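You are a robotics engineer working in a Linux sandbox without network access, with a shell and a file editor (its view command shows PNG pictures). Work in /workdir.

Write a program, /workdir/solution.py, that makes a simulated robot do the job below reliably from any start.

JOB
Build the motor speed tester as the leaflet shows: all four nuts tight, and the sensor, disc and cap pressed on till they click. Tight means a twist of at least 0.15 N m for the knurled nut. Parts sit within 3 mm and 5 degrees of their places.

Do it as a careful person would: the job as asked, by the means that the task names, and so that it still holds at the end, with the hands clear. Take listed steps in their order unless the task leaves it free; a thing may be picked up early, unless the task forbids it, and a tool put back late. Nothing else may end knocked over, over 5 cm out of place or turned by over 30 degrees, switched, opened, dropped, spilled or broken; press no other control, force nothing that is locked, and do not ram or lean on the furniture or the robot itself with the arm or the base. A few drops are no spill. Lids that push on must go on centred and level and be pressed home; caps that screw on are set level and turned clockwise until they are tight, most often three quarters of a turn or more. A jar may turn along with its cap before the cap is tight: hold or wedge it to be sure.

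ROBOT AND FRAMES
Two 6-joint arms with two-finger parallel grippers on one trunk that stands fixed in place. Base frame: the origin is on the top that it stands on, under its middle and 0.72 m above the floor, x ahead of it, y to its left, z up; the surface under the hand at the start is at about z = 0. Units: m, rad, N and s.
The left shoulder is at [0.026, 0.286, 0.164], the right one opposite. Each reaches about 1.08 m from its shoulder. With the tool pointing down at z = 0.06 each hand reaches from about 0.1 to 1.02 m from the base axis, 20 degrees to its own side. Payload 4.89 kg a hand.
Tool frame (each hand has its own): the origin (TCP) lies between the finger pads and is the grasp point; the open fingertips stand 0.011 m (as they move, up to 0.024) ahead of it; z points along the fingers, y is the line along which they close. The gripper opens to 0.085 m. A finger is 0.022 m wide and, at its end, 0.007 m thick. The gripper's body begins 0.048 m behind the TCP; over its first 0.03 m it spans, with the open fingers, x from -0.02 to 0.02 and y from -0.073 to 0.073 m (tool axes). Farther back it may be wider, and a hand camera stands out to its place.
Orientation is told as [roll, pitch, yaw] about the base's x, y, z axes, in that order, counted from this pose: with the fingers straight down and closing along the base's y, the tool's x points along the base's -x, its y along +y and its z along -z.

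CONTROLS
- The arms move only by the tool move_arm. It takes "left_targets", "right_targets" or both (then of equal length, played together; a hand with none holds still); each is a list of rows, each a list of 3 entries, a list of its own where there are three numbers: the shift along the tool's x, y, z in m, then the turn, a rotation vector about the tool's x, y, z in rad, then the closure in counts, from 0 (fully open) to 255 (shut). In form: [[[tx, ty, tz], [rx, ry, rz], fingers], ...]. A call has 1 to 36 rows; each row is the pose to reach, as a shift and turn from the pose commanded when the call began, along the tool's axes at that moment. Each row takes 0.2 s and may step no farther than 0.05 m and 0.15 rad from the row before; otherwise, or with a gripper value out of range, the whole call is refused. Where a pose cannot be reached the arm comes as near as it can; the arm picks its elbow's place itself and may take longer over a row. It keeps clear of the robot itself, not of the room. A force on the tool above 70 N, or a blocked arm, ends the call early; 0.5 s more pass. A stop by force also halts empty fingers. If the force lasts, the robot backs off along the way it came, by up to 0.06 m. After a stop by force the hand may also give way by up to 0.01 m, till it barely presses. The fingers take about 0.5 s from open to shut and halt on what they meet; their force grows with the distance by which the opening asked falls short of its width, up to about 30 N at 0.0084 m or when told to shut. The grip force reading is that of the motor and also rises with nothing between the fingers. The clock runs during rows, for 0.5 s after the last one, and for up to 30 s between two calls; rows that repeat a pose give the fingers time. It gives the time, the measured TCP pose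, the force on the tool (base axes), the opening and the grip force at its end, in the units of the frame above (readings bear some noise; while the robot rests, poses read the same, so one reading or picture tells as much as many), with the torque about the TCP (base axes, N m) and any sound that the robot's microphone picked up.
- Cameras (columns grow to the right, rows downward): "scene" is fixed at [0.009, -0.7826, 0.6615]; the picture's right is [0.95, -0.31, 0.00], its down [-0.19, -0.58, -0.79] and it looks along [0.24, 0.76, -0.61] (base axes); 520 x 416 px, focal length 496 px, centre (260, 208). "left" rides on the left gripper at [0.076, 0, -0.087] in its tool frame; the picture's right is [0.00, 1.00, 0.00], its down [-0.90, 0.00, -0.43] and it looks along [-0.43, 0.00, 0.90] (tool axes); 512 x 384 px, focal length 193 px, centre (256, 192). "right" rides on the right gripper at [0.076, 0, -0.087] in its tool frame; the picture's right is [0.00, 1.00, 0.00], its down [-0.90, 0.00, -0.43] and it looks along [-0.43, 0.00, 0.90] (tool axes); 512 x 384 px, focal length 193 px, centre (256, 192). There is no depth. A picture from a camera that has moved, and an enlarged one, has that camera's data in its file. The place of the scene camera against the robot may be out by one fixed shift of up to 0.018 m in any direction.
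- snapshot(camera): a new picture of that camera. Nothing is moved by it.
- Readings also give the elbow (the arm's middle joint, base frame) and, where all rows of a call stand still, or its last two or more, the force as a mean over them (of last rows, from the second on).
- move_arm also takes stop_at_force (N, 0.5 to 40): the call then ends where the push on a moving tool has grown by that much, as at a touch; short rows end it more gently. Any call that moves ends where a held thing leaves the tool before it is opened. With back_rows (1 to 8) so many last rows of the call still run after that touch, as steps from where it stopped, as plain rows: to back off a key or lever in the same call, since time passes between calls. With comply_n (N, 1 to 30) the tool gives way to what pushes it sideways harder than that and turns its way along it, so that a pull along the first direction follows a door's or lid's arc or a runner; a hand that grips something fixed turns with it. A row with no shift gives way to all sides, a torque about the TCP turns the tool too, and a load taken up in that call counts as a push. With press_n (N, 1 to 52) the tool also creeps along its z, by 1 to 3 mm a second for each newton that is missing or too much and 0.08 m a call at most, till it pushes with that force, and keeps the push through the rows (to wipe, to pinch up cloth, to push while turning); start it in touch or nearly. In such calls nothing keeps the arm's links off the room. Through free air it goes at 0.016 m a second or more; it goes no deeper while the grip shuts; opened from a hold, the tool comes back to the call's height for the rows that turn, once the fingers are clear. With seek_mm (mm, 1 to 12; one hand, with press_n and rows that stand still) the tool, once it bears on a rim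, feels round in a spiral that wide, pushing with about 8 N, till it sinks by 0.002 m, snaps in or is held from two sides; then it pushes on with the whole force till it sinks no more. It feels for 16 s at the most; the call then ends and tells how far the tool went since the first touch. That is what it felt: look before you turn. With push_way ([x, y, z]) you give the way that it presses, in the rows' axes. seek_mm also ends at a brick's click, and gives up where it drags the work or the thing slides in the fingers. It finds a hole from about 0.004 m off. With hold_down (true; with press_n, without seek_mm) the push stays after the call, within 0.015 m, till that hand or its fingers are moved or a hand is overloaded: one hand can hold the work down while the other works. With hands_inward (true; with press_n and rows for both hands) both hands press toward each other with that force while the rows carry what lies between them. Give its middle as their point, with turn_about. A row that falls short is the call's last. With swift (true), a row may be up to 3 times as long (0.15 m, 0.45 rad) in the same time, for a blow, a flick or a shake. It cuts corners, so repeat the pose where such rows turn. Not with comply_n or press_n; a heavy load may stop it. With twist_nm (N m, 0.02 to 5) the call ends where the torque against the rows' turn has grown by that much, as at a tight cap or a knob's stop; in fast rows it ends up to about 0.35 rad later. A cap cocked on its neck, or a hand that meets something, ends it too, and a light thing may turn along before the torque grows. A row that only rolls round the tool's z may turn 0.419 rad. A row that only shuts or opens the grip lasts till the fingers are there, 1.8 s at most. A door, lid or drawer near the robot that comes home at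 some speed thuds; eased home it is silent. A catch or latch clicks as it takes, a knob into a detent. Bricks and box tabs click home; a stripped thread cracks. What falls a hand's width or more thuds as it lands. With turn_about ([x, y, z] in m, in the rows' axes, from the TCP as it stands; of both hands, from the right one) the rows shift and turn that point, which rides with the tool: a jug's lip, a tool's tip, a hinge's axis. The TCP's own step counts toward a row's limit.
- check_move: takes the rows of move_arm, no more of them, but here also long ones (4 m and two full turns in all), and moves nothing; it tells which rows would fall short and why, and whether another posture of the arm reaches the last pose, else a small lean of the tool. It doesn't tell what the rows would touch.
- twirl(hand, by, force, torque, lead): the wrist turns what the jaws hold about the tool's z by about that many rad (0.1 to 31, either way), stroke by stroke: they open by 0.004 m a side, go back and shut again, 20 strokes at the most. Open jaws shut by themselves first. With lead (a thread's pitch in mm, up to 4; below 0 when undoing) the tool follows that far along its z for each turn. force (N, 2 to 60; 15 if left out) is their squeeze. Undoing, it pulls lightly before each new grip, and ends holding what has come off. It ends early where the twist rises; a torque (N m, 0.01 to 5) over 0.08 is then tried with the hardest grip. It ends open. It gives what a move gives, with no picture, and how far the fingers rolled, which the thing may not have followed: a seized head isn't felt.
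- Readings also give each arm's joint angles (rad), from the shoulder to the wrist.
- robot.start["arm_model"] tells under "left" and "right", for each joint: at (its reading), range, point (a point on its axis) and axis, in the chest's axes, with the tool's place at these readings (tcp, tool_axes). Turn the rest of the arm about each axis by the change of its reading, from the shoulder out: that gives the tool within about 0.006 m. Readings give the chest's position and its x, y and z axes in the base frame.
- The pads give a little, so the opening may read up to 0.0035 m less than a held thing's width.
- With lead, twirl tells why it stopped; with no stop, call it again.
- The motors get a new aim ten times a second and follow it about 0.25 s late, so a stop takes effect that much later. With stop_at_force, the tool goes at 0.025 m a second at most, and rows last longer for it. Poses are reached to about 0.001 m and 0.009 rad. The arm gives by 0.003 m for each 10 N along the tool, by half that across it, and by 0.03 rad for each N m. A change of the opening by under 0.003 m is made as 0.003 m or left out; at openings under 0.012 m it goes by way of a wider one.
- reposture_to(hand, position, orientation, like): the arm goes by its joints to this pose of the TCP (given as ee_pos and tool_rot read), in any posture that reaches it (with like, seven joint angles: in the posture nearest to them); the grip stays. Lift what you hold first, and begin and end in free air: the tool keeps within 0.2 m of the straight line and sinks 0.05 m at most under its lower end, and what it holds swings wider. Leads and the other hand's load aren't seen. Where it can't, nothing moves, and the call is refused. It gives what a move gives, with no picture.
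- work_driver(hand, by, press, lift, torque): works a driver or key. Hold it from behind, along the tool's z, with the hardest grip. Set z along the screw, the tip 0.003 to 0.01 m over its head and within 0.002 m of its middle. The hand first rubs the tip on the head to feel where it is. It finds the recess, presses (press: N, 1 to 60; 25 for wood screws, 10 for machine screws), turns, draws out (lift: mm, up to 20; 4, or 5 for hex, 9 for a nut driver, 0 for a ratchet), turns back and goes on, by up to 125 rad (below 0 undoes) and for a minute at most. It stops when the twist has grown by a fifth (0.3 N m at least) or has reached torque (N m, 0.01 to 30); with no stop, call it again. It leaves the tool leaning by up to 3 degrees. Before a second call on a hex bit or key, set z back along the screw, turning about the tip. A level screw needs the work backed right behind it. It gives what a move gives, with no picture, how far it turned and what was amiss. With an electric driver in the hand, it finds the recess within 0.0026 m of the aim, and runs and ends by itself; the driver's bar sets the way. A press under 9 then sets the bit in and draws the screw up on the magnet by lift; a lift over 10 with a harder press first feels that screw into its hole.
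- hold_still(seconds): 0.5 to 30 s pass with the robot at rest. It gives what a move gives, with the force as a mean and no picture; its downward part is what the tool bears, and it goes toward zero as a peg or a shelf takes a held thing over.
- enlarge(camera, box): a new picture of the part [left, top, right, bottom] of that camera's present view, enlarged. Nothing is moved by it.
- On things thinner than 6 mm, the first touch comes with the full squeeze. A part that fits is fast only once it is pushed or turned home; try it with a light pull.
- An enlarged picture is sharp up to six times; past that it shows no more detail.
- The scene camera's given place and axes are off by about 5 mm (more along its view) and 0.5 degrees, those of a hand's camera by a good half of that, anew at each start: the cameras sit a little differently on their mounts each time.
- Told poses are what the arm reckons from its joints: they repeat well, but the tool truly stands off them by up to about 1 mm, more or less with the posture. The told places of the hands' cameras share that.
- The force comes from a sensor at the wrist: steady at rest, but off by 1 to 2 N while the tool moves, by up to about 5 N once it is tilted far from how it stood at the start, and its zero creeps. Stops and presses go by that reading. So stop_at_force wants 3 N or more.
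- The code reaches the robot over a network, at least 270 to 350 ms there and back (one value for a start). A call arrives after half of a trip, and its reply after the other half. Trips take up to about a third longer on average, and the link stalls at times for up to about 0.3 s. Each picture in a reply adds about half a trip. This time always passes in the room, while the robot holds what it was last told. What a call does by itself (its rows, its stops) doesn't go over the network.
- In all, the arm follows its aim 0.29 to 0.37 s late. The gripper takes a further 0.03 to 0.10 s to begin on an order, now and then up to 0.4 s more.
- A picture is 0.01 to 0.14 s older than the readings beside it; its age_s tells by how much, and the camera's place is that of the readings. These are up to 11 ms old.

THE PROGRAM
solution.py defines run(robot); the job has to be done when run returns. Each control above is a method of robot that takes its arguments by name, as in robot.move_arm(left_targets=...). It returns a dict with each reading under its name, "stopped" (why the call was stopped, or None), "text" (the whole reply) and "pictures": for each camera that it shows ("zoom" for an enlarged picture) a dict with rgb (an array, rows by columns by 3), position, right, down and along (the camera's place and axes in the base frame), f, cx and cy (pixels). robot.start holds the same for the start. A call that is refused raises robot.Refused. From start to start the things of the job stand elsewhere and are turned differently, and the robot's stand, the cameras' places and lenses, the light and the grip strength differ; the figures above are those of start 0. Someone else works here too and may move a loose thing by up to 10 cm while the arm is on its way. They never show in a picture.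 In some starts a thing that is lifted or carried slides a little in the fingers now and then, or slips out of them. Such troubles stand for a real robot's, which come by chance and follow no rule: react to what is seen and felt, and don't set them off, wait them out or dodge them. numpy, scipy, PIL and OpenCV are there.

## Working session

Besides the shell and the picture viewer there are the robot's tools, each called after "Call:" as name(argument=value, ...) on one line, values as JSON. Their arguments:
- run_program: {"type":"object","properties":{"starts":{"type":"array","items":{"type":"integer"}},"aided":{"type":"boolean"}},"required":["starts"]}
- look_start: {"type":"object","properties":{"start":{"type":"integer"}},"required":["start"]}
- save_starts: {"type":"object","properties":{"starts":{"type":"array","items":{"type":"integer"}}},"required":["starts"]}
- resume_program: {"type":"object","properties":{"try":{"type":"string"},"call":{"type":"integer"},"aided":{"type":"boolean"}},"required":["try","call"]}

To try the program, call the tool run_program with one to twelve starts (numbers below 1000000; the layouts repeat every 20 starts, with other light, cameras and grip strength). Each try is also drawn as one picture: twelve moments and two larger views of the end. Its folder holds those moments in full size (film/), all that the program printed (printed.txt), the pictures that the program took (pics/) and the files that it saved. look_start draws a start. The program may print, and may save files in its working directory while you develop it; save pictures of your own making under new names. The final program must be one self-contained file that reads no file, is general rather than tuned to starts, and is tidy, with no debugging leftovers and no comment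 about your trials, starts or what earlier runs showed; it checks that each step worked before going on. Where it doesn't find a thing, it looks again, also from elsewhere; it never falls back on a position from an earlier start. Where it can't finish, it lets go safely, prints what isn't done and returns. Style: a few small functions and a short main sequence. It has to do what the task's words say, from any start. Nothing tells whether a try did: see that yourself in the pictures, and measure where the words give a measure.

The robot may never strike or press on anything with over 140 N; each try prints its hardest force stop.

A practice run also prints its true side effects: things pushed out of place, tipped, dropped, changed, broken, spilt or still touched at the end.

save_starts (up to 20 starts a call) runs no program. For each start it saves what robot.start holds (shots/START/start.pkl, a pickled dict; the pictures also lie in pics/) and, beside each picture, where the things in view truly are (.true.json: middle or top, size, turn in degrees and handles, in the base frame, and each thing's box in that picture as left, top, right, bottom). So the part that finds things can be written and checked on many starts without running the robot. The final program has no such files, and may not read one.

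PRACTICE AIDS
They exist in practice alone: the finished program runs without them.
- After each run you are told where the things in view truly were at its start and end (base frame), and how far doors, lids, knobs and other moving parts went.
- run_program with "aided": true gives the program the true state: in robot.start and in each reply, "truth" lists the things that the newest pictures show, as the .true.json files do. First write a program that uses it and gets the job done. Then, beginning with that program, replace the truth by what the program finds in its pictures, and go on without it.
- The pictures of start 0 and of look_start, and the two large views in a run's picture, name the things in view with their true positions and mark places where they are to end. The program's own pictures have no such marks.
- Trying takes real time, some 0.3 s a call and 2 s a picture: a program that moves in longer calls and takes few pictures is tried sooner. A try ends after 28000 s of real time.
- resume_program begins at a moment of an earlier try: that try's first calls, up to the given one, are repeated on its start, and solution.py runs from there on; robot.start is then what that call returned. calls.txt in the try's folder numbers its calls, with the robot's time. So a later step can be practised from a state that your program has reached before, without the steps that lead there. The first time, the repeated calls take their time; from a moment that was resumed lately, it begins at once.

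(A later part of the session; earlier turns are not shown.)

Call:
run_program(starts=[100,102,103,104,107,108,111,113,114,118], aided=true)

```text
start 100: the program ran to its end; ended at 526 s after 234 calls; force stops 0; side effects: none; picture: runs/024_start100/film.png
truly, at the start (base frame, m): steel base middle [0.167, 0.124, 0.06], turned 106.0 degrees; square post middle [0.356, 0.036, 0.053], turned -89.0 degrees; square post middle [0.4, 0.037, 0.053], turned -89.0 degrees; square post middle [0.357, -0.008, 0.053], turned -89.0 degrees; square post middle [0.401, -0.007, 0.053], turned -89.0 degrees; top plate middle [0.485, 0.184, 0.008], turned -5.0 degrees; test motor middle [0.377, -0.212, 0.059], turned 37.0 degrees; speed sensor middle [0.494, -0.361, 0.01], turned -110.0 degrees; striped disc middle [0.33, -0.348, 0.009], turned -29.0 degrees; shaft cap middle [0.15, -0.288, 0.01], turned -91.0 degrees; knurled nut middle [0.353, 0.202, 0.007], turned 56.0 degrees; knurled nut middle [0.156, -0.156, 0.007], turned 149.0 degrees; knurled nut middle [0.203, -0.023, 0.007], turned -130.0 degrees; knurled nut middle [0.338, 0.149, 0.007], turned 88.0 degrees; fuse middle [0.491, -0.508, 0.016], turned -90.0 degrees; fuse middle [0.455, -0.508, 0.016], turned -90.0 degrees
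truly, at the end (base frame, m): steel base middle [0.167, 0.124, 0.06], turned 106.0 degrees; square post middle [0.356, 0.036, 0.053], turned -89.0 degrees; square post middle [0.4, 0.037, 0.053], turned -89.0 degrees; square post middle [0.479, -0.219, 0.045], turned -89.0 degrees; square post middle [0.401, -0.007, 0.053], turned -89.0 degrees; top plate middle [0.485, 0.184, 0.008], turned -5.0 degrees; test motor middle [0.359, -0.145, 0.059], turned -60.0 degrees; speed sensor middle [0.453, -0.333, 0.01], turned -113.0 degrees; striped disc middle [0.33, -0.348, 0.009], turned -29.0 degrees; shaft cap middle [0.431, -0.279, 0.01], turned 102.0 degrees; knurled nut middle [0.353, 0.202, 0.007], turned 56.0 degrees; knurled nut middle [0.156, -0.156, 0.007], turned 149.0 degrees; knurled nut middle [0.024, 0.18, 0.011], turned -42.0 degrees; knurled nut middle [0.338, 0.149, 0.007], turned 88.0 degrees; relay middle [0.419, -0.462, 0.013], turned -90.0 degrees; motor driver middle [0.367, -0.462, 0.012], turned -90.0 degrees

start 102: the program ran to its end; ended at 1016 s after 460 calls; force stops 0; side effects: none; picture: runs/024_start102/film.png
truly, at the start (base frame, m): steel base middle [0.252, -0.086, 0.06], turned 129.0 degrees; square post middle [0.358, 0.12, 0.053], turned -53.0 degrees; square post middle [0.393, 0.146, 0.053], turned -53.0 degrees; square post middle [0.384, 0.085, 0.053], turned -53.0 degrees; square post middle [0.42, 0.111, 0.053], turned -53.0 degrees; top plate middle [0.47, -0.1, 0.02], turned -90.0 degrees; test motor middle [0.438, -0.333, 0.059], turned 170.0 degrees; speed sensor middle [0.31, -0.23, 0.01], turned -101.0 degrees; striped disc middle [0.288, -0.357, 0.009], turned 4.0 degrees; shaft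 cap middle [0.439, -0.402, 0.01], turned -180.0 degrees; knurled nut middle [0.209, 0.09, 0.007], turned 63.0 degrees; knurled nut middle [0.403, -0.064, 0.007], turned -166.0 degrees; knurled nut middle [0.498, 0.055, 0.007], turned -26.0 degrees; knurled nut middle [0.286, 0.25, 0.007], turned -65.0 degrees; fuse middle [0.491, -0.508, 0.016], turned -90.0 degrees; speed tester leaflet middle [0.632, -0.086, 0.133], turned -92.0 degrees
truly, at the end (base frame, m): steel base middle [0.252, -0.086, 0.06], turned 129.0 degrees; square post middle [0.361, 0.12, 0.053], turned -50.0 degrees; square post middle [0.395, 0.148, 0.053], turned -50.0 degrees; square post middle [0.415, -0.272, 0.008], turned 55.0 degrees; square post middle [0.423, 0.114, 0.053], turned -50.0 degrees; top plate middle [0.47, -0.1, 0.02], turned -90.0 degrees; test motor middle [0.412, 0.043, 0.02], turned -88.0 degrees; speed sensor middle [0.326, 0.017, 0.01], turned -110.0 degrees; striped disc middle [0.288, -0.357, 0.009], turned 4.0 degrees; shaft cap middle [0.36, -0.008, 0.013], turned -60.0 degrees; knurled nut middle [0.216, 0.193, 0.007], turned -10.0 degrees; knurled nut middle [0.403, -0.064, 0.007], turned -166.0 degrees; knurled nut middle [0.495, 0.124, 0.007], turned -27.0 degrees; knurled nut middle [0.286, 0.25, 0.007], turned -65.0 degrees; peg board middle [0.392, 0.118, 0.013], turned -50.0 degrees; orange patch lead middle [0.396, 0.32, 0.002]

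start 103: the program ran to its end; ended at 857 s after 378 calls; force stops 0; side effects: none; picture: runs/024_start103/film.png
truly, at the start (base frame, m): steel base middle [0.219, -0.085, 0.06], turned -77.0 degrees; square post middle [0.373, -0.02, 0.053], turned -72.0 degrees; square post middle [0.414, -0.006, 0.053], turned -72.0 degrees; square post middle [0.386, -0.061, 0.053], turned -72.0 degrees; square post middle [0.428, -0.048, 0.053], turned -72.0 degrees; top plate middle [0.479, -0.197, 0.02], turned -90.0 degrees; test motor middle [0.363, -0.485, 0.059], turned -174.0 degrees; speed sensor middle [0.223, -0.48, 0.01], turned 178.0 degrees; striped disc middle [0.36, -0.352, 0.009], turned 49.0 degrees; shaft cap middle [0.491, -0.426, 0.01], turned 139.0 degrees; knurled nut middle [0.351, -0.191, 0.007], turned -63.0 degrees; knurled nut middle [0.294, -0.234, 0.007], turned -11.0 degrees; knurled nut middle [0.272, 0.093, 0.007], turned -161.0 degrees; knurled nut middle [0.463, 0.098, 0.007], turned 17.0 degrees; motor driver middle [0.367, -0.562, 0.012], turned -90.0 degrees; relay middle [0.419, -0.562, 0.013], turned -90.0 degrees
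truly, at the end (base frame, m): steel base middle [0.219, -0.085, 0.06], turned -77.0 degrees; square post middle [0.373, -0.02, 0.053], turned -71.0 degrees; square post middle [0.414, -0.006, 0.053], turned -71.0 degrees; square post middle [0.376, -0.134, 0.045], turned -30.0 degrees; square post middle [0.428, -0.048, 0.053], turned -71.0 degrees; top plate middle [0.479, -0.197, 0.02], turned -90.0 degrees; test motor middle [0.192, -0.39, 0.02], turned -26.0 degrees; speed sensor middle [0.223, -0.48, 0.01], turned 178.0 degrees; striped disc middle [0.36, -0.352, 0.009], turned 49.0 degrees; shaft cap middle [0.374, -0.21, 0.01], turned 57.0 degrees; knurled nut middle [0.316, -0.239, 0.007], turned -123.0 degrees; knurled nut middle [0.317, -0.384, 0.011], turned 40.0 degrees; knurled nut middle [0.272, 0.093, 0.007], turned -161.0 degrees; knurled nut middle [0.463, 0.098, 0.007], turned 17.0 degrees; motor driver middle [0.315, -0.562, 0.012], turned -90.0 degrees; controller module middle [0.26, -0.599, 0.01], turned -90.0 degrees

start 104: the program ran to its end; ended at 807 s after 359 calls; force stops 0; side effects: none; picture: runs/024_start104/film.png
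truly, at the start (base frame, m): steel base middle [0.175, -0.154, 0.06], turned 174.0 degrees; square post middle [0.362, 0.117, 0.053], turned -75.0 degrees; square post middle [0.405, 0.129, 0.053], turned -75.0 degrees; square post middle [0.374, 0.075, 0.053], turned -75.0 degrees; square post middle [0.416, 0.087, 0.053], turned -75.0 degrees; top plate middle [0.415, -0.118, 0.02], turned -88.0 degrees; test motor middle [0.473, -0.379, 0.059], turned -74.0 degrees; speed sensor middle [0.445, -0.281, 0.01], turned -73.0 degrees; striped disc middle [0.236, -0.306, 0.009], turned -180.0 degrees; shaft cap middle [0.127, -0.308, 0.01], turned -24.0 degrees; knurled nut middle [0.223, 0.018, 0.007], turned 27.0 degrees; knurled nut middle [0.277, 0.069, 0.007], turned -136.0 degrees; knurled nut middle [0.23, 0.104, 0.007], turned 176.0 degrees; knurled nut middle [0.307, 0.231, 0.007], turned 111.0 degrees; speed tester leaflet middle [0.586, -0.112, 0.133], turned -90.0 degrees; control board leaflet middle [0.576, -0.69, 0.133], turned -90.0 degrees
truly, at the end (base frame, m): steel base middle [0.175, -0.154, 0.06], turned 174.0 degrees; square post middle [0.362, 0.117, 0.053], turned -75.0 degrees; square post middle [0.405, 0.129, 0.053], turned -75.0 degrees; square post middle [0.232, -0.093, 0.017], turned 84.0 degrees; square post middle [0.416, 0.087, 0.053], turned -75.0 degrees; top plate middle [0.416, -0.118, 0.02], turned -89.0 degrees; test motor middle [0.268, -0.089, 0.02], turned -3.0 degrees; speed sensor middle [0.315, -0.25, 0.01], turned -179.0 degrees; striped disc middle [0.236, -0.306, 0.009], turned -180.0 degrees; shaft cap middle [0.358, -0.31, 0.01], turned 176.0 degrees; knurled nut middle [0.223, 0.018, 0.007], turned 27.0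 degrees; knurled nut middle [0.314, 0.019, 0.007], turned -136.0 degrees; knurled nut middle [0.332, 0.003, 0.011], turned -88.0 degrees; knurled nut middle [0.307, 0.231, 0.007], turned 111.0 degrees; plate rest middle [0.416, -0.118, 0.006], turned -89.0 degrees; motor driver middle [0.317, -0.462, 0.012], turned -90.0 degrees

start 107: the program ran to its end; ended at 995 s after 425 calls; force stops 0; side effects: ts rest was pushed out of place; picture: runs/024_start107/film.png
truly, at the start (base frame, m): steel base middle [0.362, -0.123, 0.06], turned -92.0 degrees; square post middle [0.336, 0.13, 0.053], turned -125.0 degrees; square post middle [0.373, 0.105, 0.053], turned -125.0 degrees; square post middle [0.311, 0.093, 0.053], turned -125.0 degrees; square post middle [0.348, 0.068, 0.053], turned -125.0 degrees; top plate middle [0.249, -0.072, 0.008], turned 89.0 degrees; test motor middle [0.594, -0.378, 0.059], turned -80.0 degrees; speed sensor middle [0.475, -0.204, 0.01], turned -121.0 degrees; striped disc middle [0.348, -0.334, 0.009], turned -97.0 degrees; shaft cap middle [0.203, -0.237, 0.01], turned 92.0 degrees; knurled nut middle [0.21, 0.067, 0.007], turned 176.0 degrees; knurled nut middle [0.473, 0.026, 0.007], turned 37.0 degrees; knurled nut middle [0.514, 0.17, 0.007], turned -8.0 degrees; knurled nut middle [0.207, 0.143, 0.007], turned -110.0 degrees; speed tester leaflet middle [0.619, -0.096, 0.133], turned -89.0 degrees; relay middle [0.419, -0.462, 0.013], turned -90.0 degrees
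truly, at the end (base frame, m): steel base middle [0.362, -0.123, 0.06], turned -92.0 degrees; square post middle [0.336, 0.13, 0.053], turned -125.0 degrees; square post middle [0.373, 0.105, 0.053], turned -125.0 degrees; square post middle [0.452, 0.087, 0.045], turned 180.0 degrees; square post middle [0.287, 0.053, 0.008], turned 57.0 degrees; top plate middle [0.249, -0.072, 0.008], turned 89.0 degrees; test motor middle [0.469, -0.033, 0.02], turned -123.0 degrees; speed sensor middle [0.449, -0.303, 0.011], turned -143.0 degrees; striped disc middle [0.348, -0.334, 0.009], turned -97.0 degrees; shaft cap middle [0.515, -0.278, 0.013], turned 179.0 degrees; knurled nut middle [0.27, 0.133, 0.01], turned -54.0 degrees; knurled nut middle [0.466, 0.011, 0.011], turned -26.0 degrees; knurled nut middle [0.514, 0.17, 0.007], turned -8.0 degrees; knurled nut middle [0.237, 0.087, 0.007], turned -130.0 degrees; orange banana plug middle [0.279, 0.305, 0.006], turned -90.0 degrees; orange banana plug middle [0.279, 0.335, 0.006], turned -90.0 degrees

start 108: the program ran to its end; ended at 692 s after 303 calls; force stops 0; side effects: none; picture: runs/024_start108/film.png
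truly, at the start (base frame, m): steel base middle [0.376, -0.126, 0.06], turned -88.0 degrees; square post middle [0.308, 0.11, 0.053], turned -83.0 degrees; square post middle [0.351, 0.115, 0.053], turned -83.0 degrees; square post middle [0.313, 0.066, 0.053], turned -83.0 degrees; square post middle [0.356, 0.071, 0.053], turned -83.0 degrees; top plate middle [0.194, -0.105, 0.008], turned 57.0 degrees; test motor middle [0.402, -0.321, 0.059], turned -174.0 degrees; speed sensor middle [0.487, -0.218, 0.01], turned -172.0 degrees; striped disc middle [0.221, -0.338, 0.009], turned 44.0 degrees; shaft cap middle [0.381, -0.388, 0.01], turned -141.0 degrees; knurled nut middle [0.414, 0.14, 0.007], turned -161.0 degrees; knurled nut middle [0.49, 0.146, 0.007], turned -82.0 degrees; knurled nut middle [0.321, 0.018, 0.007], turned -94.0 degrees; knurled nut middle [0.171, 0.038, 0.007], turned -109.0 degrees; fuse middle [0.491, -0.508, 0.016], turned -90.0 degrees; fuse middle [0.455, -0.508, 0.016], turned -90.0 degrees
truly, at the end (base frame, m): steel base middle [0.376, -0.126, 0.06], turned -88.0 degrees; square post middle [0.308, 0.11, 0.053], turned -83.0 degrees; square post middle [0.351, 0.115, 0.053], turned -83.0 degrees; square post middle [0.242, 0.035, 0.045], turned 120.0 degrees; square post middle [0.356, 0.071, 0.053], turned -83.0 degrees; top plate middle [0.194, -0.105, 0.008], turned 57.0 degrees; test motor middle [0.407, -0.294, 0.059], turned -90.0 degrees; speed sensor middle [0.226, -0.233, 0.009], turned 43.0 degrees; striped disc middle [0.221, -0.338, 0.009], turned 44.0 degrees; shaft cap middle [0.316, -0.279, 0.01], turned 76.0 degrees; knurled nut middle [0.414, 0.14, 0.007], turned -161.0 degrees; knurled nut middle [0.49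, 0.146, 0.007], turned -82.0 degrees; knurled nut middle [0.271, -0.159, 0.007], turned 146.0 degrees; knurled nut middle [0.171, 0.038, 0.007], turned -109.0 degrees; plate rest middle [0.47, -0.1, 0.006], turned -90.0 degrees; peg board middle [0.332, 0.09, 0.013], turned -83.0 degrees

start 111: the program ran to its end; ended at 1128 s after 494 calls; force stops 0; side effects: none; picture: runs/024_start111/film.png
truly, at the start (base frame, m): steel base middle [0.19, -0.117, 0.06], turned -2.0 degrees; square post middle [0.413, 0.107, 0.053], turned -90.0 degrees; square post middle [0.457, 0.107, 0.053], turned -90.0 degrees; square post middle [0.413, 0.063, 0.053], turned -90.0 degrees; square post middle [0.457, 0.063, 0.053], turned -90.0 degrees; top plate middle [0.411, -0.072, 0.015], turned 81.0 degrees; test motor middle [0.477, -0.27, 0.059], turned 11.0 degrees; speed sensor middle [0.367, -0.288, 0.01], turned 68.0 degrees; striped disc middle [0.266, -0.271, 0.009], turned -10.0 degrees; shaft cap middle [0.564, -0.368, 0.01], turned -116.0 degrees; knurled nut middle [0.175, 0.206, 0.007], turned -109.0 degrees; knurled nut middle [0.292, -0.014, 0.007], turned -35.0 degrees; knurled nut middle [0.312, 0.177, 0.007], turned -31.0 degrees; knurled nut middle [0.225, 0.014, 0.007], turned 149.0 degrees; speed tester leaflet middle [0.633, -0.085, 0.133], turned -90.0 degrees; peg board middle [0.435, 0.085, 0.013], turned -90.0 degrees
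truly, at the end (base frame, m): steel base middle [0.19, -0.117, 0.06], turned -2.0 degrees; square post middle [0.413, 0.107, 0.053], turned -90.0 degrees; square post middle [0.457, 0.107, 0.053], turned -90.0 degrees; square post middle [0.373, -0.264, 0.008], turned -120.0 degrees; square post middle [0.457, 0.063, 0.053], turned -90.0 degrees; top plate middle [0.411, -0.072, 0.015], turned 81.0 degrees; test motor middle [0.466, -0.255, 0.02], turned 14.0 degrees; speed sensor middle [0.331, 0.05, 0.01], turned -150.0 degrees; striped disc middle [0.212, -0.245, 0.009], turned -13.0 degrees; shaft cap middle [0.256, 0.123, 0.013], turned 121.0 degrees; knurled nut middle [0.175, 0.206, 0.007], turned -109.0 degrees; knurled nut middle [0.292, -0.014, 0.007], turned -35.0 degrees; knurled nut middle [0.312, 0.177, 0.007], turned -31.0 degrees; knurled nut middle [0.331, -0.31, 0.007], turned -120.0 degrees; motor driver middle [0.315, -0.462, 0.012], turned -90.0 degrees; motor driver middle [0.367, -0.462, 0.012], turned -90.0 degrees

start 113: the program ran to its end; ended at 1192 s after 520 calls; force stops 1, the hardest at 70 N; side effects: pressed on wally- with the arm or base; picture: runs/024_start113/film.png
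truly, at the start (base frame, m): steel base middle [0.328, -0.113, 0.06], turned -108.0 degrees; square post middle [0.428, 0.092, 0.053], turned -82.0 degrees; square post middle [0.471, 0.099, 0.053], turned -82.0 degrees; square post middle [0.434, 0.049, 0.053], turned -82.0 degrees; square post middle [0.478, 0.055, 0.053], turned -82.0 degrees; top plate middle [0.458, -0.113, 0.02], turned -94.0 degrees; test motor middle [0.478, -0.255, 0.059], turned -2.0 degrees; speed sensor middle [0.538, -0.374, 0.01], turned -138.0 degrees; striped disc middle [0.337, -0.336, 0.009], turned 129.0 degrees; shaft cap middle [0.457, -0.394, 0.01], turned -158.0 degrees; knurled nut middle [0.398, 0.177, 0.007], turned 7.0 degrees; knurled nut middle [0.301, 0.062, 0.007], turned -118.0 degrees; knurled nut middle [0.291, 0.115, 0.007], turned 25.0 degrees; knurled nut middle [0.34, 0.176, 0.007], turned 11.0 degrees; speed tester leaflet middle [0.626, -0.1, 0.133], turned -90.0 degrees; peg board middle [0.453, 0.074, 0.013], turned -82.0 degrees
truly, at the end (base frame, m): steel base middle [0.328, -0.113, 0.06], turned -108.0 degrees; square post middle [0.428, 0.092, 0.053], turned -82.0 degrees; square post middle [0.471, 0.099, 0.053], turned -82.0 degrees; square post middle [0.439, -0.22, 0.022], turned 132.0 degrees; square post middle [0.478, 0.055, 0.053], turned -82.0 degrees; top plate middle [0.458, -0.113, 0.019], turned -94.0 degrees; test motor middle [0.178, -0.306, 0.027], turned -68.0 degrees; speed sensor middle [0.222, 0.222, 0.01], turned 40.0 degrees; striped disc middle [0.337, -0.336, 0.009], turned 129.0 degrees; shaft cap middle [0.151, 0.21, 0.013], turned -30.0 degrees; knurled nut middle [0.398, 0.177, 0.007], turned 7.0 degrees; knurled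 nut middle [0.301, 0.062, 0.007], turned -118.0 degrees; knurled nut middle [0.271, -0.132, 0.011], turned 74.0 degrees; knurled nut middle [0.34, 0.176, 0.007], turned 11.0 degrees; orange banana plug middle [0.279, 0.305, 0.006], turned -90.0 degrees; orange banana plug middle [0.279, 0.335, 0.006], turned -90.0 degrees

start 114: the program ran to its end; ended at 1066 s after 478 calls; force stops 0; side effects: none; picture: runs/024_start114/film.png
truly, at the start (base frame, m): steel base middle [0.353, 0.487, 0.06], turned 87.0 degrees; square post middle [0.394, 0.741, 0.053], turned -109.0 degrees; square post middle [0.435, 0.727, 0.053], turned -109.0 degrees; square post middle [0.379, 0.7, 0.053], turned -109.0 degrees; square post middle [0.421, 0.685, 0.053], turned -109.0 degrees; top plate middle [0.465, 0.516, 0.02], turned -87.0 degrees; test motor middle [0.31, 0.202, 0.059], turned 175.0 degrees; striped disc middle [0.284, 0.302, 0.009], turned -98.0 degrees; shaft cap middle [0.377, 0.237, 0.01], turned -87.0 degrees; knurled nut middle [0.243, 0.487, 0.007], turned 48.0 degrees; knurled nut middle [0.327, 0.732, 0.007], turned 62.0 degrees; knurled nut middle [0.568, 0.807, 0.007], turned 62.0 degrees; knurled nut middle [0.211, 0.555, 0.007], turned 33.0 degrees; orange banana plug middle [0.279, 0.905, 0.006], turned -90.0 degrees; orange banana plug middle [0.279, 0.935, 0.006], turned -90.0 degrees; green banana plug middle [0.279, 0.969, 0.006], turned -90.0 degrees
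truly, at the end (base frame, m): steel base middle [0.353, 0.487, 0.06], turned 87.0 degrees; square post middle [0.394, 0.741, 0.053], turned -109.0 degrees; square post middle [0.435, 0.727, 0.053], turned -109.0 degrees; square post middle [0.24, 0.645, 0.045], turned -90.0 degrees; square post middle [0.301, 0.576, 0.008], turned 178.0 degrees; top plate middle [0.465, 0.516, 0.02], turned -87.0 degrees; test motor middle [0.356, 0.421, 0.033], turned 167.0 degrees; speed sensor middle [0.15, 0.81, 0.01], turned -91.0 degrees; striped disc middle [0.284, 0.302, 0.009], turned -98.0 degrees; shaft cap middle [0.45, 0.33, 0.01], turned 168.0 degrees; knurled nut middle [0.243, 0.487, 0.007], turned 48.0 degrees; knurled nut middle [0.27, 0.705, 0.007], turned 151.0 degrees; knurled nut middle [0.568, 0.807, 0.007], turned 62.0 degrees; knurled nut middle [0.425, 0.617, 0.011], turned -13.0 degrees; peg board middle [0.408, 0.713, 0.013], turned -109.0 degrees; plate rest middle [0.465, 0.516, 0.006], turned -87.0 degrees

start 118: the program ran to its end; ended at 681 s after 296 calls; force stops 0; side effects: none; picture: runs/024_start118/film.png
truly, at the start (base frame, m): steel base middle [0.351, -0.091, 0.06], turned -95.0 degrees; square post middle [0.366, 0.105, 0.053], turned -82.0 degrees; square post middle [0.41, 0.111, 0.053], turned -82.0 degrees; square post middle [0.372, 0.062, 0.053], turned -82.0 degrees; square post middle [0.416, 0.068, 0.053], turned -82.0 degrees; top plate middle [0.467, -0.145, 0.02], turned -95.0 degrees; test motor middle [0.372, -0.268, 0.059], turned 171.0 degrees; speed sensor middle [0.51, -0.36, 0.01], turned 157.0 degrees; striped disc middle [0.186, -0.302, 0.009], turned 49.0 degrees; shaft cap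 middle [0.447, -0.313, 0.01], turned 26.0 degrees; knurled nut middle [0.229, 0.123, 0.007], turned -123.0 degrees; knurled nut middle [0.265, 0.07, 0.007], turned 156.0 degrees; knurled nut middle [0.248, -0.193, 0.007], turned 134.0 degrees; knurled nut middle [0.249, -0.107, 0.007], turned 73.0 degrees; fuse middle [0.491, -0.508, 0.016], turned -90.0 degrees; fuse middle [0.455, -0.508, 0.016], turned -90.0 degrees
truly, at the end (base frame, m): steel base middle [0.351, -0.091, 0.06], turned -95.0 degrees; square post middle [0.366, 0.105, 0.053], turned -82.0 degrees; square post middle [0.41, 0.111, 0.053], turned -82.0 degrees; square post middle [0.421, -0.244, 0.008], turned 68.0 degrees; square post middle [0.466, 0.02, 0.045], turned -149.0 degrees; top plate middle [0.467, -0.145, 0.02], turned -95.0 degrees; test motor middle [0.33, -0.281, 0.059], turned 90.0 degrees; speed sensor middle [0.224, 0.004, 0.01], turned -150.0 degrees; striped disc middle [0.186, -0.302, 0.009], turned 49.0 degrees; shaft cap middle [0.299, 0.124, 0.01], turned 170.0 degrees; knurled nut middle [0.255, 0.064, 0.007], turned -93.0 degrees; knurled nut middle [0.1, -0.344, 0.011], turned 63.0 degrees; knurled nut middle [0.248, -0.193, 0.007], turned 134.0 degrees; knurled nut middle [0.249, -0.107, 0.007], turned 73.0 degrees; peg board middle [0.391, 0.087, 0.013], turned -82.0 degrees; orange banana plug middle [0.279, 0.305, 0.006], turned -90.0 degrees
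```

```bash
cd /workdir; for s in 100 102 103; do echo "=== $s"; grep '^##' runs/024_start$s/log.txt | grep -v '## M \|## STOCK\|## KEY\|## CAL' | cut -c1-230; done
```

```text
=== 100
## PUT <cap [225.0, -174.3, 0.0] yaw-89.8 tilt0.0 s0.00>
## GATHERED
## DROPPED motor [0.3134, -0.1061, 0.16] None
## LANDED motor [([0.259, -0.015, 0.027], 80)] changes [[292.0, -83.0], [286.0, -23.0], [236.0, -181.0], [238.0, 15.0], [654.0, -323.0], [698.0, 265.0]]
## RECOG 71 motor [292.0, -83.0] None []
## RECOG 73 motor [286.0, -23.0] <MOTOR_DOWN [249.6, 6.4, 10.1] yaw120.1 tilt8.5 s0.64> [('MOTOR_DOWN', 0.64), ('UP', 0.14)]
## RECOG 77 motor [250.0, 6.0] <MOTOR_DOWN [249.0, 6.2, 10.2] yaw120.1 tilt8.5 s0.57> [('MOTOR_DOWN', 0.57), ('UP', 0.37), ('UP', 0.19)]
## PUT <MOTOR_DOWN [345.3, -129.8, 0.0] yaw60.1 tilt0.0 s0.00>
## RECOG 97 motor [345.0, -130.0] <MOTOR_DOWN [367.8, -139.5, -5.8] yaw50.5 tilt2.1 s0.57> [('MOTOR_DOWN', 0.57)]
## PUT <motor [360.2, -145.3, 0.0] yaw-30.0 tilt0.0 s0.00>
## RECOG 117 motor [360.0, -145.0] <motor [361.5, -145.0, 0.0] yaw120.6 tilt0.0 s0.97> [('UP', 0.97)]
## RECOVERED motor 0 [([0.36, -0.146, 0.139], 0)]
## PUT <motor [360.9, -144.9, 0.0] yaw-59.9 tilt0.0 s0.00>
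## FAILED the part slipped out of the fingers
## ERR0 cap the part slipped out of the fingers
## DROPPED post [0.3217, -0.2029, 0.16] None
## LANDED post [([0.356, 0.036, 0.053], 0), ([0.4, 0.037, 0.053], 0), ([0.371, -0.229, 0.008], 90), ([0.401, -0.007, 0.053], 0)] changes [[334.0, -211.0], [386.0, -241.0], [374.0, -149.0], [446.0, -281.0], [598.0, -349.0], [614.0,
## RECOG 177 post [334.0, -211.0] <POST_DOWN [371.5, -228.6, 1.7] yaw152.8 tilt1.5 s1.00> [('POST_DOWN', 1.0), ('POST_DOWN', 0.65), ('UP', 0.57)]
## PUT <post [479.7, -220.4, 0.0] yaw29.9 tilt0.0 s0.00>
## RECOVERED post 0 [([0.356, 0.036, 0.053], 0), ([0.4, 0.037, 0.053], 0), ([0.479, -0.221, 0.125], 0), ([0.401, -0.007, 0.053], 0)]
## PUT <post [480.5, -219.9, 0.0] yaw0.3 tilt0.0 s0.00>
## FAILED the part slipped out of the fingers
## ERR0 nut the part slipped out of the fingers
## FAILED the part slipped out of the fingers
## ERR0 sensor the part slipped out of the fingers
=== 102
## GATHERED
## DROPPED cap [0.3937, -0.1335, 0.1] None
## LANDED cap [([0.352, -0.213, 0.01], 180)] changes [[364.0, -221.0], [416.0, 87.0], [678.0, 343.0], [258.0, 513.0], [194.0, 499.0], [134.0, 491.0], [74.0, 485.0]]
## RECOG 57 cap [364.0, -221.0] <cap [351.3, -212.6, 4.8] yaw0.0 tilt0.0 s1.00> [('UP', 1.0), ('CAP_DOWN', 0.57), ('UP', 0.5)]
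## RECOG 61 cap [351.0, -213.0] <cap [351.2, -212.4, 4.3] yaw0.0 tilt0.0 s1.00> [('UP', 1.0), ('CAP_DOWN', 0.54), ('CAP_DOWN', 0.47)]
## PUT <CAP_DOWN [345.5, -24.7, 0.0] yaw-59.8 tilt0.0 s0.00>
## RECOG 79 cap [345.0, -25.0] <CAP_DOWN [344.0, -23.9, 0.0] yaw120.6 tilt0.0 s0.78> [('CAP_DOWN', 0.78), ('UP', 0.61), ('UP', 0.55)]
## PUT <cap [315.4, 20.1, 0.0] yaw120.2 tilt0.0 s0.00>
## PUT <CAP_DOWN [360.0, -10.2, 0.0] yaw29.8 tilt0.0 s0.00>
## RECOG 111 cap [360.0, -10.0] <CAP_DOWN [357.8, -11.0, 0.0] yaw-149.8 tilt0.0 s0.76> [('CAP_DOWN', 0.76), ('UP', 0.62), ('UP', 0.42)]
## PUT <CAP_DOWN [360.3, -9.9, 0.0] yaw-149.9 tilt0.0 s0.00>
## RECOG 129 cap [360.0, -10.0] <CAP_DOWN [359.1, -8.3, 0.0] yaw29.0 tilt0.0 s0.76> [('CAP_DOWN', 0.76), ('UP', 0.56), ('UP', 0.53)]
## PUT <CAP_DOWN [360.4, -9.9, 0.0] yaw30.1 tilt0.0 s0.00>
## RECOG 147 cap [360.0, -10.0] <CAP_DOWN [357.8, -6.9, 0.0] yaw29.5 tilt0.0 s0.74> [('CAP_DOWN', 0.74), ('UP', 0.5)]
## RECOG 151 cap [416.0, 87.0] None [('CAP_DOWN', 0.72), ('UP', 0.46)]
## RECOG 153 cap [678.0, 343.0] None []
## FAILED the arm did not get there
## ERR cap the arm did not get there
## LANDED cap [([0.36, -0.008, 0.013], 90)] changes [[238.0, 523.0], [144.0, 491.0], [84.0, 487.0], [614.0, 309.0], [684.0, 309.0], [698.0, 369.0], [370.0, -3.0], [698.0, -317.0]]
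## FAILED the arm did not get there
## ERR cap the arm did not get there
## LANDED cap [([0.36, -0.008, 0.013], 90)] changes [[212.0, 479.0], [144.0, 477.0], [380.0, 127.0], [76.0, 453.0], [372.0, -1.0], [638.0, 355.0], [698.0, 357.0], [416.0, -331.0]]
## FAILED the arm did not get there
## ERR cap the arm did not get there
## DROPPED motor [0.2994, 0.0679, 0.16] None
## LANDED motor [([0.412, 0.043, 0.02], 88)] changes [[354.0, 51.0], [372.0, -7.0], [426.0, 39.0], [516.0, 401.0], [192.0, 467.0], [630.0, 351.0], [266.0, 523.0], [698.0, -453.0]]
## RECOG 217 motor [354.0, 51.0] None []
## RECOG 219 motor [372.0, -7.0] None [('MOTOR_DOWN', 0.67), ('UP', 0.3), ('UP', 0.22)]
## RECOG 221 motor [426.0, 39.0] <MOTOR_DOWN [433.2, 47.3, 1.9] yaw5.8 tilt2.8 s0.64> [('MOTOR_DOWN', 0.64)]
## RECOG 225 motor [433.0, 47.0] <MOTOR_DOWN [432.5, 47.5, 0.3] yaw5.6 tilt2.2 s0.68> [('MOTOR_DOWN', 0.68), ('UP', 0.29), ('UP', 0.16)]
## RECOG 229 motor [516.0, 401.0] None []
## FAILED the arm did not get there
## ERR motor the arm did not get there
## LANDED motor [([0.412, 0.043, 0.02], 88)] changes [[218.0, 463.0], [480.0, 437.0], [150.0, 459.0], [504.0, 493.0], [404.0, 39.0], [462.0, 55.0], [348.0, -11.0], [698.0, 153.0]]
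## FAILED the arm did not get there
## ERR motor the arm did not get there
## LANDED motor [([0.412, 0.043, 0.02], 88)] changes [[218.0, 475.0], [148.0, 471.0], [256.0, 523.0], [80.0, 463.0], [342.0, 41.0], [402.0, 39.0], [460.0, 55.0], [372.0, -13.0]]
## FAILED the arm did not get there
## ERR motor the arm did not get there
## DROPPED post [0.4101, -0.2715, 0.16] None
## LANDED post [([0.361, 0.12, 0.053], 0), ([0.395, 0.148, 0.053], 0), ([0.415, -0.272, 0.008], 90), ([0.423, 0.114, 0.053], 0)] changes [[426.0, -267.0], [362.0, -19.0], [396.0, 31.0], [454.0, 51.0], [338.0, 47.0], [264.0, 499.0]
## RECOG 293 post [426.0, -267.0] <POST_DOWN [413.8, -269.7, 5.9] yaw144.6 tilt10.1 s1.00> [('POST_DOWN', 1.0), ('POST_DOWN', 0.65), ('UP', 0.43)]
## FAILED the arm did not get there
## ERR post the arm did not get there
## FAILED the arm did not get there
## ERR post the arm did not get there
## LANDED post [([0.361, 0.12, 0.053], 0), ([0.395, 0.148, 0.053], 0), ([0.415, -0.272, 0.008], 90), ([0.423, 0.114, 0.053], 0)] changes [[438.0, -275.0], [388.0, -241.0], [366.0, -11.0], [400.0, 39.0], [458.0, 55.0], [698.0, 397.
## RECOG 317 post [438.0, -275.0] <POST_DOWN [416.0, -271.7, 6.5] yaw144.8 tilt12.4 s0.94> [('POST_DOWN', 0.94), ('POST_DOWN', 0.67), ('UP', 0.43)]
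## RECOG 321 post [416.0, -272.0] <POST_DOWN [413.0, -270.2, 6.8] yaw145.3 tilt10.3 s1.00> [('POST_DOWN', 1.0), ('POST_DOWN', 0.65), ('UP', 0.46)]
## FAILED the arm did not get there
## ERR post the arm did not get there
## DROPPED sensor [0.3, 0.0383, 0.1] None
## LANDED sensor [([0.326, 0.017, 0.01], 180)] changes [[322.0, 9.0], [378.0, -13.0], [402.0, 43.0], [462.0, 55.0], [426.0, -267.0], [194.0, 473.0], [264.0, 501.0], [134.0, 469.0]]
## RECOG 353 sensor [322.0, 9.0] <SENSOR_OVER [325.2, 18.6, 0.0] yaw70.3 tilt0.0 s0.91> [('SENSOR_OVER', 0.91), ('SENSOR_LEANING', 0.63), ('SENSOR_DOWN', 0.63)]
## RECOG 357 sensor [378.0, -13.0] None [('SENSOR_OVER', 0.86), ('SENSOR_DOWN', 0.65), ('UP', 0.65)]
## RECOG 359 sensor [402.0, 43.0] None [('UP', 0.74)]
## RECOG 361 sensor [462.0, 55.0] None [('UP', 0.45)]
## RECOG 363 sensor [426.0, -267.0] None [('UP', 0.39)]
## FAILED the arm did not get there
## ERR sensor the arm did not get there
## LANDED sensor [([0.326, 0.017, 0.01], 180)] changes [[212.0, 463.0], [150.0, 459.0], [240.0, 523.0], [404.0, 41.0], [322.0, 9.0], [462.0, 57.0], [378.0, -15.0], [430.0, -269.0]]
## FAILED the arm did not get there
## ERR sensor the arm did not get there
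## LANDED sensor [([0.326, 0.017, 0.01], 180)] changes [[216.0, 471.0], [150.0, 467.0], [78.0, 463.0], [402.0, 39.0], [320.0, 9.0], [460.0, 55.0], [382.0, -241.0], [434.0, -271.0]]
## FAILED the arm did not get there
## ERR sensor the arm did not get there
## PUT <nut [270.2, 110.2, 0.0] yaw-29.8 tilt0.0 s0.00>
## DROPPED nut [0.3024, 0.0706, 0.1] None
## LANDED nut [([0.216, 0.193, 0.007], 0), ([0.403, -0.064, 0.007], 0), ([0.498, 0.055, 0.007], 0), ([0.286, 0.25, 0.007], 0)] changes [[320.0, 9.0], [396.0, 31.0], [452.0, 53.0], [216.0, 195.0], [432.0, -271.0], [196.0, 487.0], [
## RECOG 441 nut [320.0, 9.0] None []
## RECOG 443 nut [396.0, 31.0] None [('UP', 0.33)]
## RECOG 445 nut [452.0, 53.0] <nut [495.5, 55.0, 5.0] yaw0.0 tilt0.0 s0.75> [('UP', 0.75), ('NUT_DOWN', 0.52), ('UP', 0.5)]
## RECOVERED nut 0 [([0.216, 0.193, 0.007], 0), ([0.403, -0.064, 0.007], 0), ([0.498, 0.056, 0.087], 1), ([0.286, 0.25, 0.007], 0)]
## PUT <nut [495.0, 125.3, 0.0] yaw-0.1 tilt0.0 s0.00>
=== 103
## GATHERED
## DROPPED post [0.3346, -0.2716, 0.16] None
## LANDED post [([0.373, -0.02, 0.053], 0), ([0.414, -0.006, 0.053], 0), ([0.347, -0.256, 0.008], 90), ([0.428, -0.048, 0.053], 0)] changes [[362.0, -259.0], [312.0, -293.0], [670.0, -569.0]]
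## RECOG 57 post [362.0, -259.0] <POST_DOWN [347.6, -257.0, -0.0] yaw49.2 tilt0.6 s1.00> [('POST_DOWN', 1.0), ('POST_DOWN', 0.65), ('UP', 0.39)]
## PUT <post [375.1, -134.7, 0.0] yaw89.9 tilt0.0 s0.00>
## RECOVERED post 0 [([0.373, -0.02, 0.053], 0), ([0.414, -0.006, 0.053], 0), ([0.376, -0.134, 0.125], 0), ([0.428, -0.048, 0.053], 0)]
## PUT <post [376.2, -134.9, 0.0] yaw60.0 tilt0.0 s0.00>
## DROPPED nut [0.2756, -0.3719, 0.1] None
## LANDED nut [([0.351, -0.191, 0.007], 0), ([0.317, -0.384, 0.011], 90), ([0.272, 0.093, 0.007], 0), ([0.463, 0.098, 0.007], 0)] changes [[314.0, -397.0], [370.0, -133.0], [426.0, -91.0], [416.0, -31.0]]
## RECOG 117 nut [314.0, -397.0] <NUT_DOWN [315.9, -383.3, 0.0] yaw-49.1 tilt0.0 s0.67> [('NUT_DOWN', 0.67), ('UP', 0.52), ('UP', 0.52)]
## RECOG 123 nut [316.0, -383.0] None [('NUT_DOWN', 0.63), ('UP', 0.6), ('UP', 0.44)]
## RECOG 125 nut [370.0, -133.0] <nut [351.7, -191.5, 0.0] yaw0.0 tilt0.0 s0.98> [('UP', 0.98), ('UP', 0.48)]
## RECOVERED nut 0 [([0.352, -0.191, 0.087], 0), ([0.317, -0.384, 0.011], 90), ([0.272, 0.093, 0.007], 0), ([0.463, 0.098, 0.007], 0)]
## PUT <nut [315.4, -240.1, 0.0] yaw-60.1 tilt0.0 s0.00>
## DROPPED cap [0.2651, -0.2736, 0.1] None
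## LANDED cap [([0.26, -0.301, 0.01], 0)] changes [[324.0, -245.0], [272.0, -309.0], [372.0, -135.0], [314.0, -397.0], [416.0, -33.0], [674.0, -567.0]]
## RECOG 171 cap [324.0, -245.0] <cap [260.0, -301.1, -0.8] yaw0.0 tilt0.0 s1.00> [('UP', 1.0), ('UP', 0.68), ('CAP_DOWN', 0.34)]
## FAILED the cap is no longer there
## ERR cap the cap is no longer there
## LANDED cap [([0.185, -0.236, 0.01], 0)] changes [[324.0, -245.0], [316.0, -397.0], [196.0, -243.0], [378.0, -141.0], [644.0, -565.0], [674.0, 49.0], [268.0, 413.0], [72.0, 413.0]]
## RECOG 194 cap [324.0, -245.0] None [('UP', 0.49)]
## RECOG 196 cap [316.0, -397.0] None []
## RECOG 198 cap [196.0, -243.0] <cap [185.4, -237.0, 0.0] yaw0.0 tilt0.0 s1.00> [('UP', 1.0), ('CAP_DOWN', 0.47), ('CAP_DOWN', 0.43)]
## PUT <cap [375.1, -209.8, 0.0] yaw-149.8 tilt0.0 s0.00>
## RECOVERED cap 1 [([0.377, -0.21, 0.09], 0)]
## PUT <cap [375.2, -210.0, 0.0] yaw-149.9 tilt0.0 s0.00>
## DROPPED motor [0.2712, -0.3052, 0.16] None
## LANDED motor [([0.192, -0.39, 0.02], 88)] changes [[324.0, -247.0], [216.0, -335.0], [314.0, -395.0], [212.0, -395.0], [384.0, -219.0], [158.0, -431.0], [366.0, -133.0], [658.0, -563.0]]
## RECOG 258 motor [324.0, -247.0] None [('UP', 0.2)]
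## RECOG 260 motor [216.0, -335.0] <MOTOR_DOWN [180.6, -407.3, 0.6] yaw-126.8 tilt3.1 s0.72> [('MOTOR_DOWN', 0.72)]
## RECOG 264 motor [181.0, -407.0] None []
## RECOG 266 motor [314.0, -395.0] None [('UP', 0.22)]
## RECOG 268 motor [212.0, -395.0] <MOTOR_DOWN [179.5, -407.8, -0.8] yaw-127.1 tilt0.6 s0.65> [('MOTOR_DOWN', 0.65)]
## RECOG 272 motor [180.0, -408.0] None []
## RECOG 274 motor [384.0, -219.0] None [('UP', 0.2)]
## RECOG 276 motor [158.0, -431.0] None [('UP', 0.15)]
## RECOG 278 motor [366.0, -133.0] None []
## RECOG 280 motor [658.0, -563.0] None []
## RECOG 282 motor [230.0, -135.0] None []
## RECOG 284 motor [208.0, -37.0] None []
## RECOG 290 motor [472.0, -581.0] None [('UP', 0.42), ('UP', 0.39)]
## FAILED no motor is to be seen within reach
## ERR motor no motor is to be seen within reach
## LANDED motor [([0.192, -0.39, 0.02], 88)] changes [[672.0, -563.0], [314.0, -397.0], [210.0, -395.0], [232.0, -339.0], [324.0, -245.0], [388.0, -217.0], [370.0, -133.0], [416.0, -35.0]]
## RECOG 308 motor [672.0, -563.0] None []
## RECOG 310 motor [314.0, -397.0] None [('UP', 0.19)]
## RECOG 312 motor [210.0, -395.0] <MOTOR_DOWN [178.9, -408.6, -0.7] yaw-126.8 tilt2.8 s0.71> [('MOTOR_DOWN', 0.71), ('UP', 0.49), ('UP', 0.28)]
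## RECOG 316 motor [179.0, -409.0] None []
## RECOG 318 motor [232.0, -339.0] <MOTOR_DOWN [179.8, -406.8, 0.8] yaw-126.9 tilt1.0 s0.68> [('MOTOR_DOWN', 0.68)]
## RECOG 322 motor [180.0, -407.0] None []
## RECOG 324 motor [324.0, -245.0] None [('UP', 0.11)]
## RECOG 326 motor [388.0, -217.0] None [('UP', 0.12)]
## RECOG 328 motor [370.0, -133.0] None []
## RECOG 330 motor [416.0, -35.0] None []
## RECOG 332 motor [230.0, -135.0] None []
## RECOG 334 motor [208.0, -38.0] None []
## RECOG 340 motor [472.0, -583.0] None [('UP', 0.36), ('UP', 0.36)]
## RECOG 346 motor [472.0, -583.0] None [('UP', 0.38), ('UP', 0.32)]
## RECOG 352 motor [262.0, 97.0] None [('UP', 0.12)]
## FAILED no motor is to be seen within reach
## ERR motor no motor is to be seen within reach
## LANDED motor [([0.192, -0.39, 0.02], 88)] changes [[270.0, 413.0], [374.0, -139.0], [388.0, -213.0], [324.0, -243.0], [228.0, -333.0], [212.0, -391.0], [316.0, -399.0], [158.0, -431.0]]
## FAILED the arm did not get there
## ERR motor the arm did not get there
## FAILED something is in the fingers' way
## ERR0 sensor something is in the fingers' way
```

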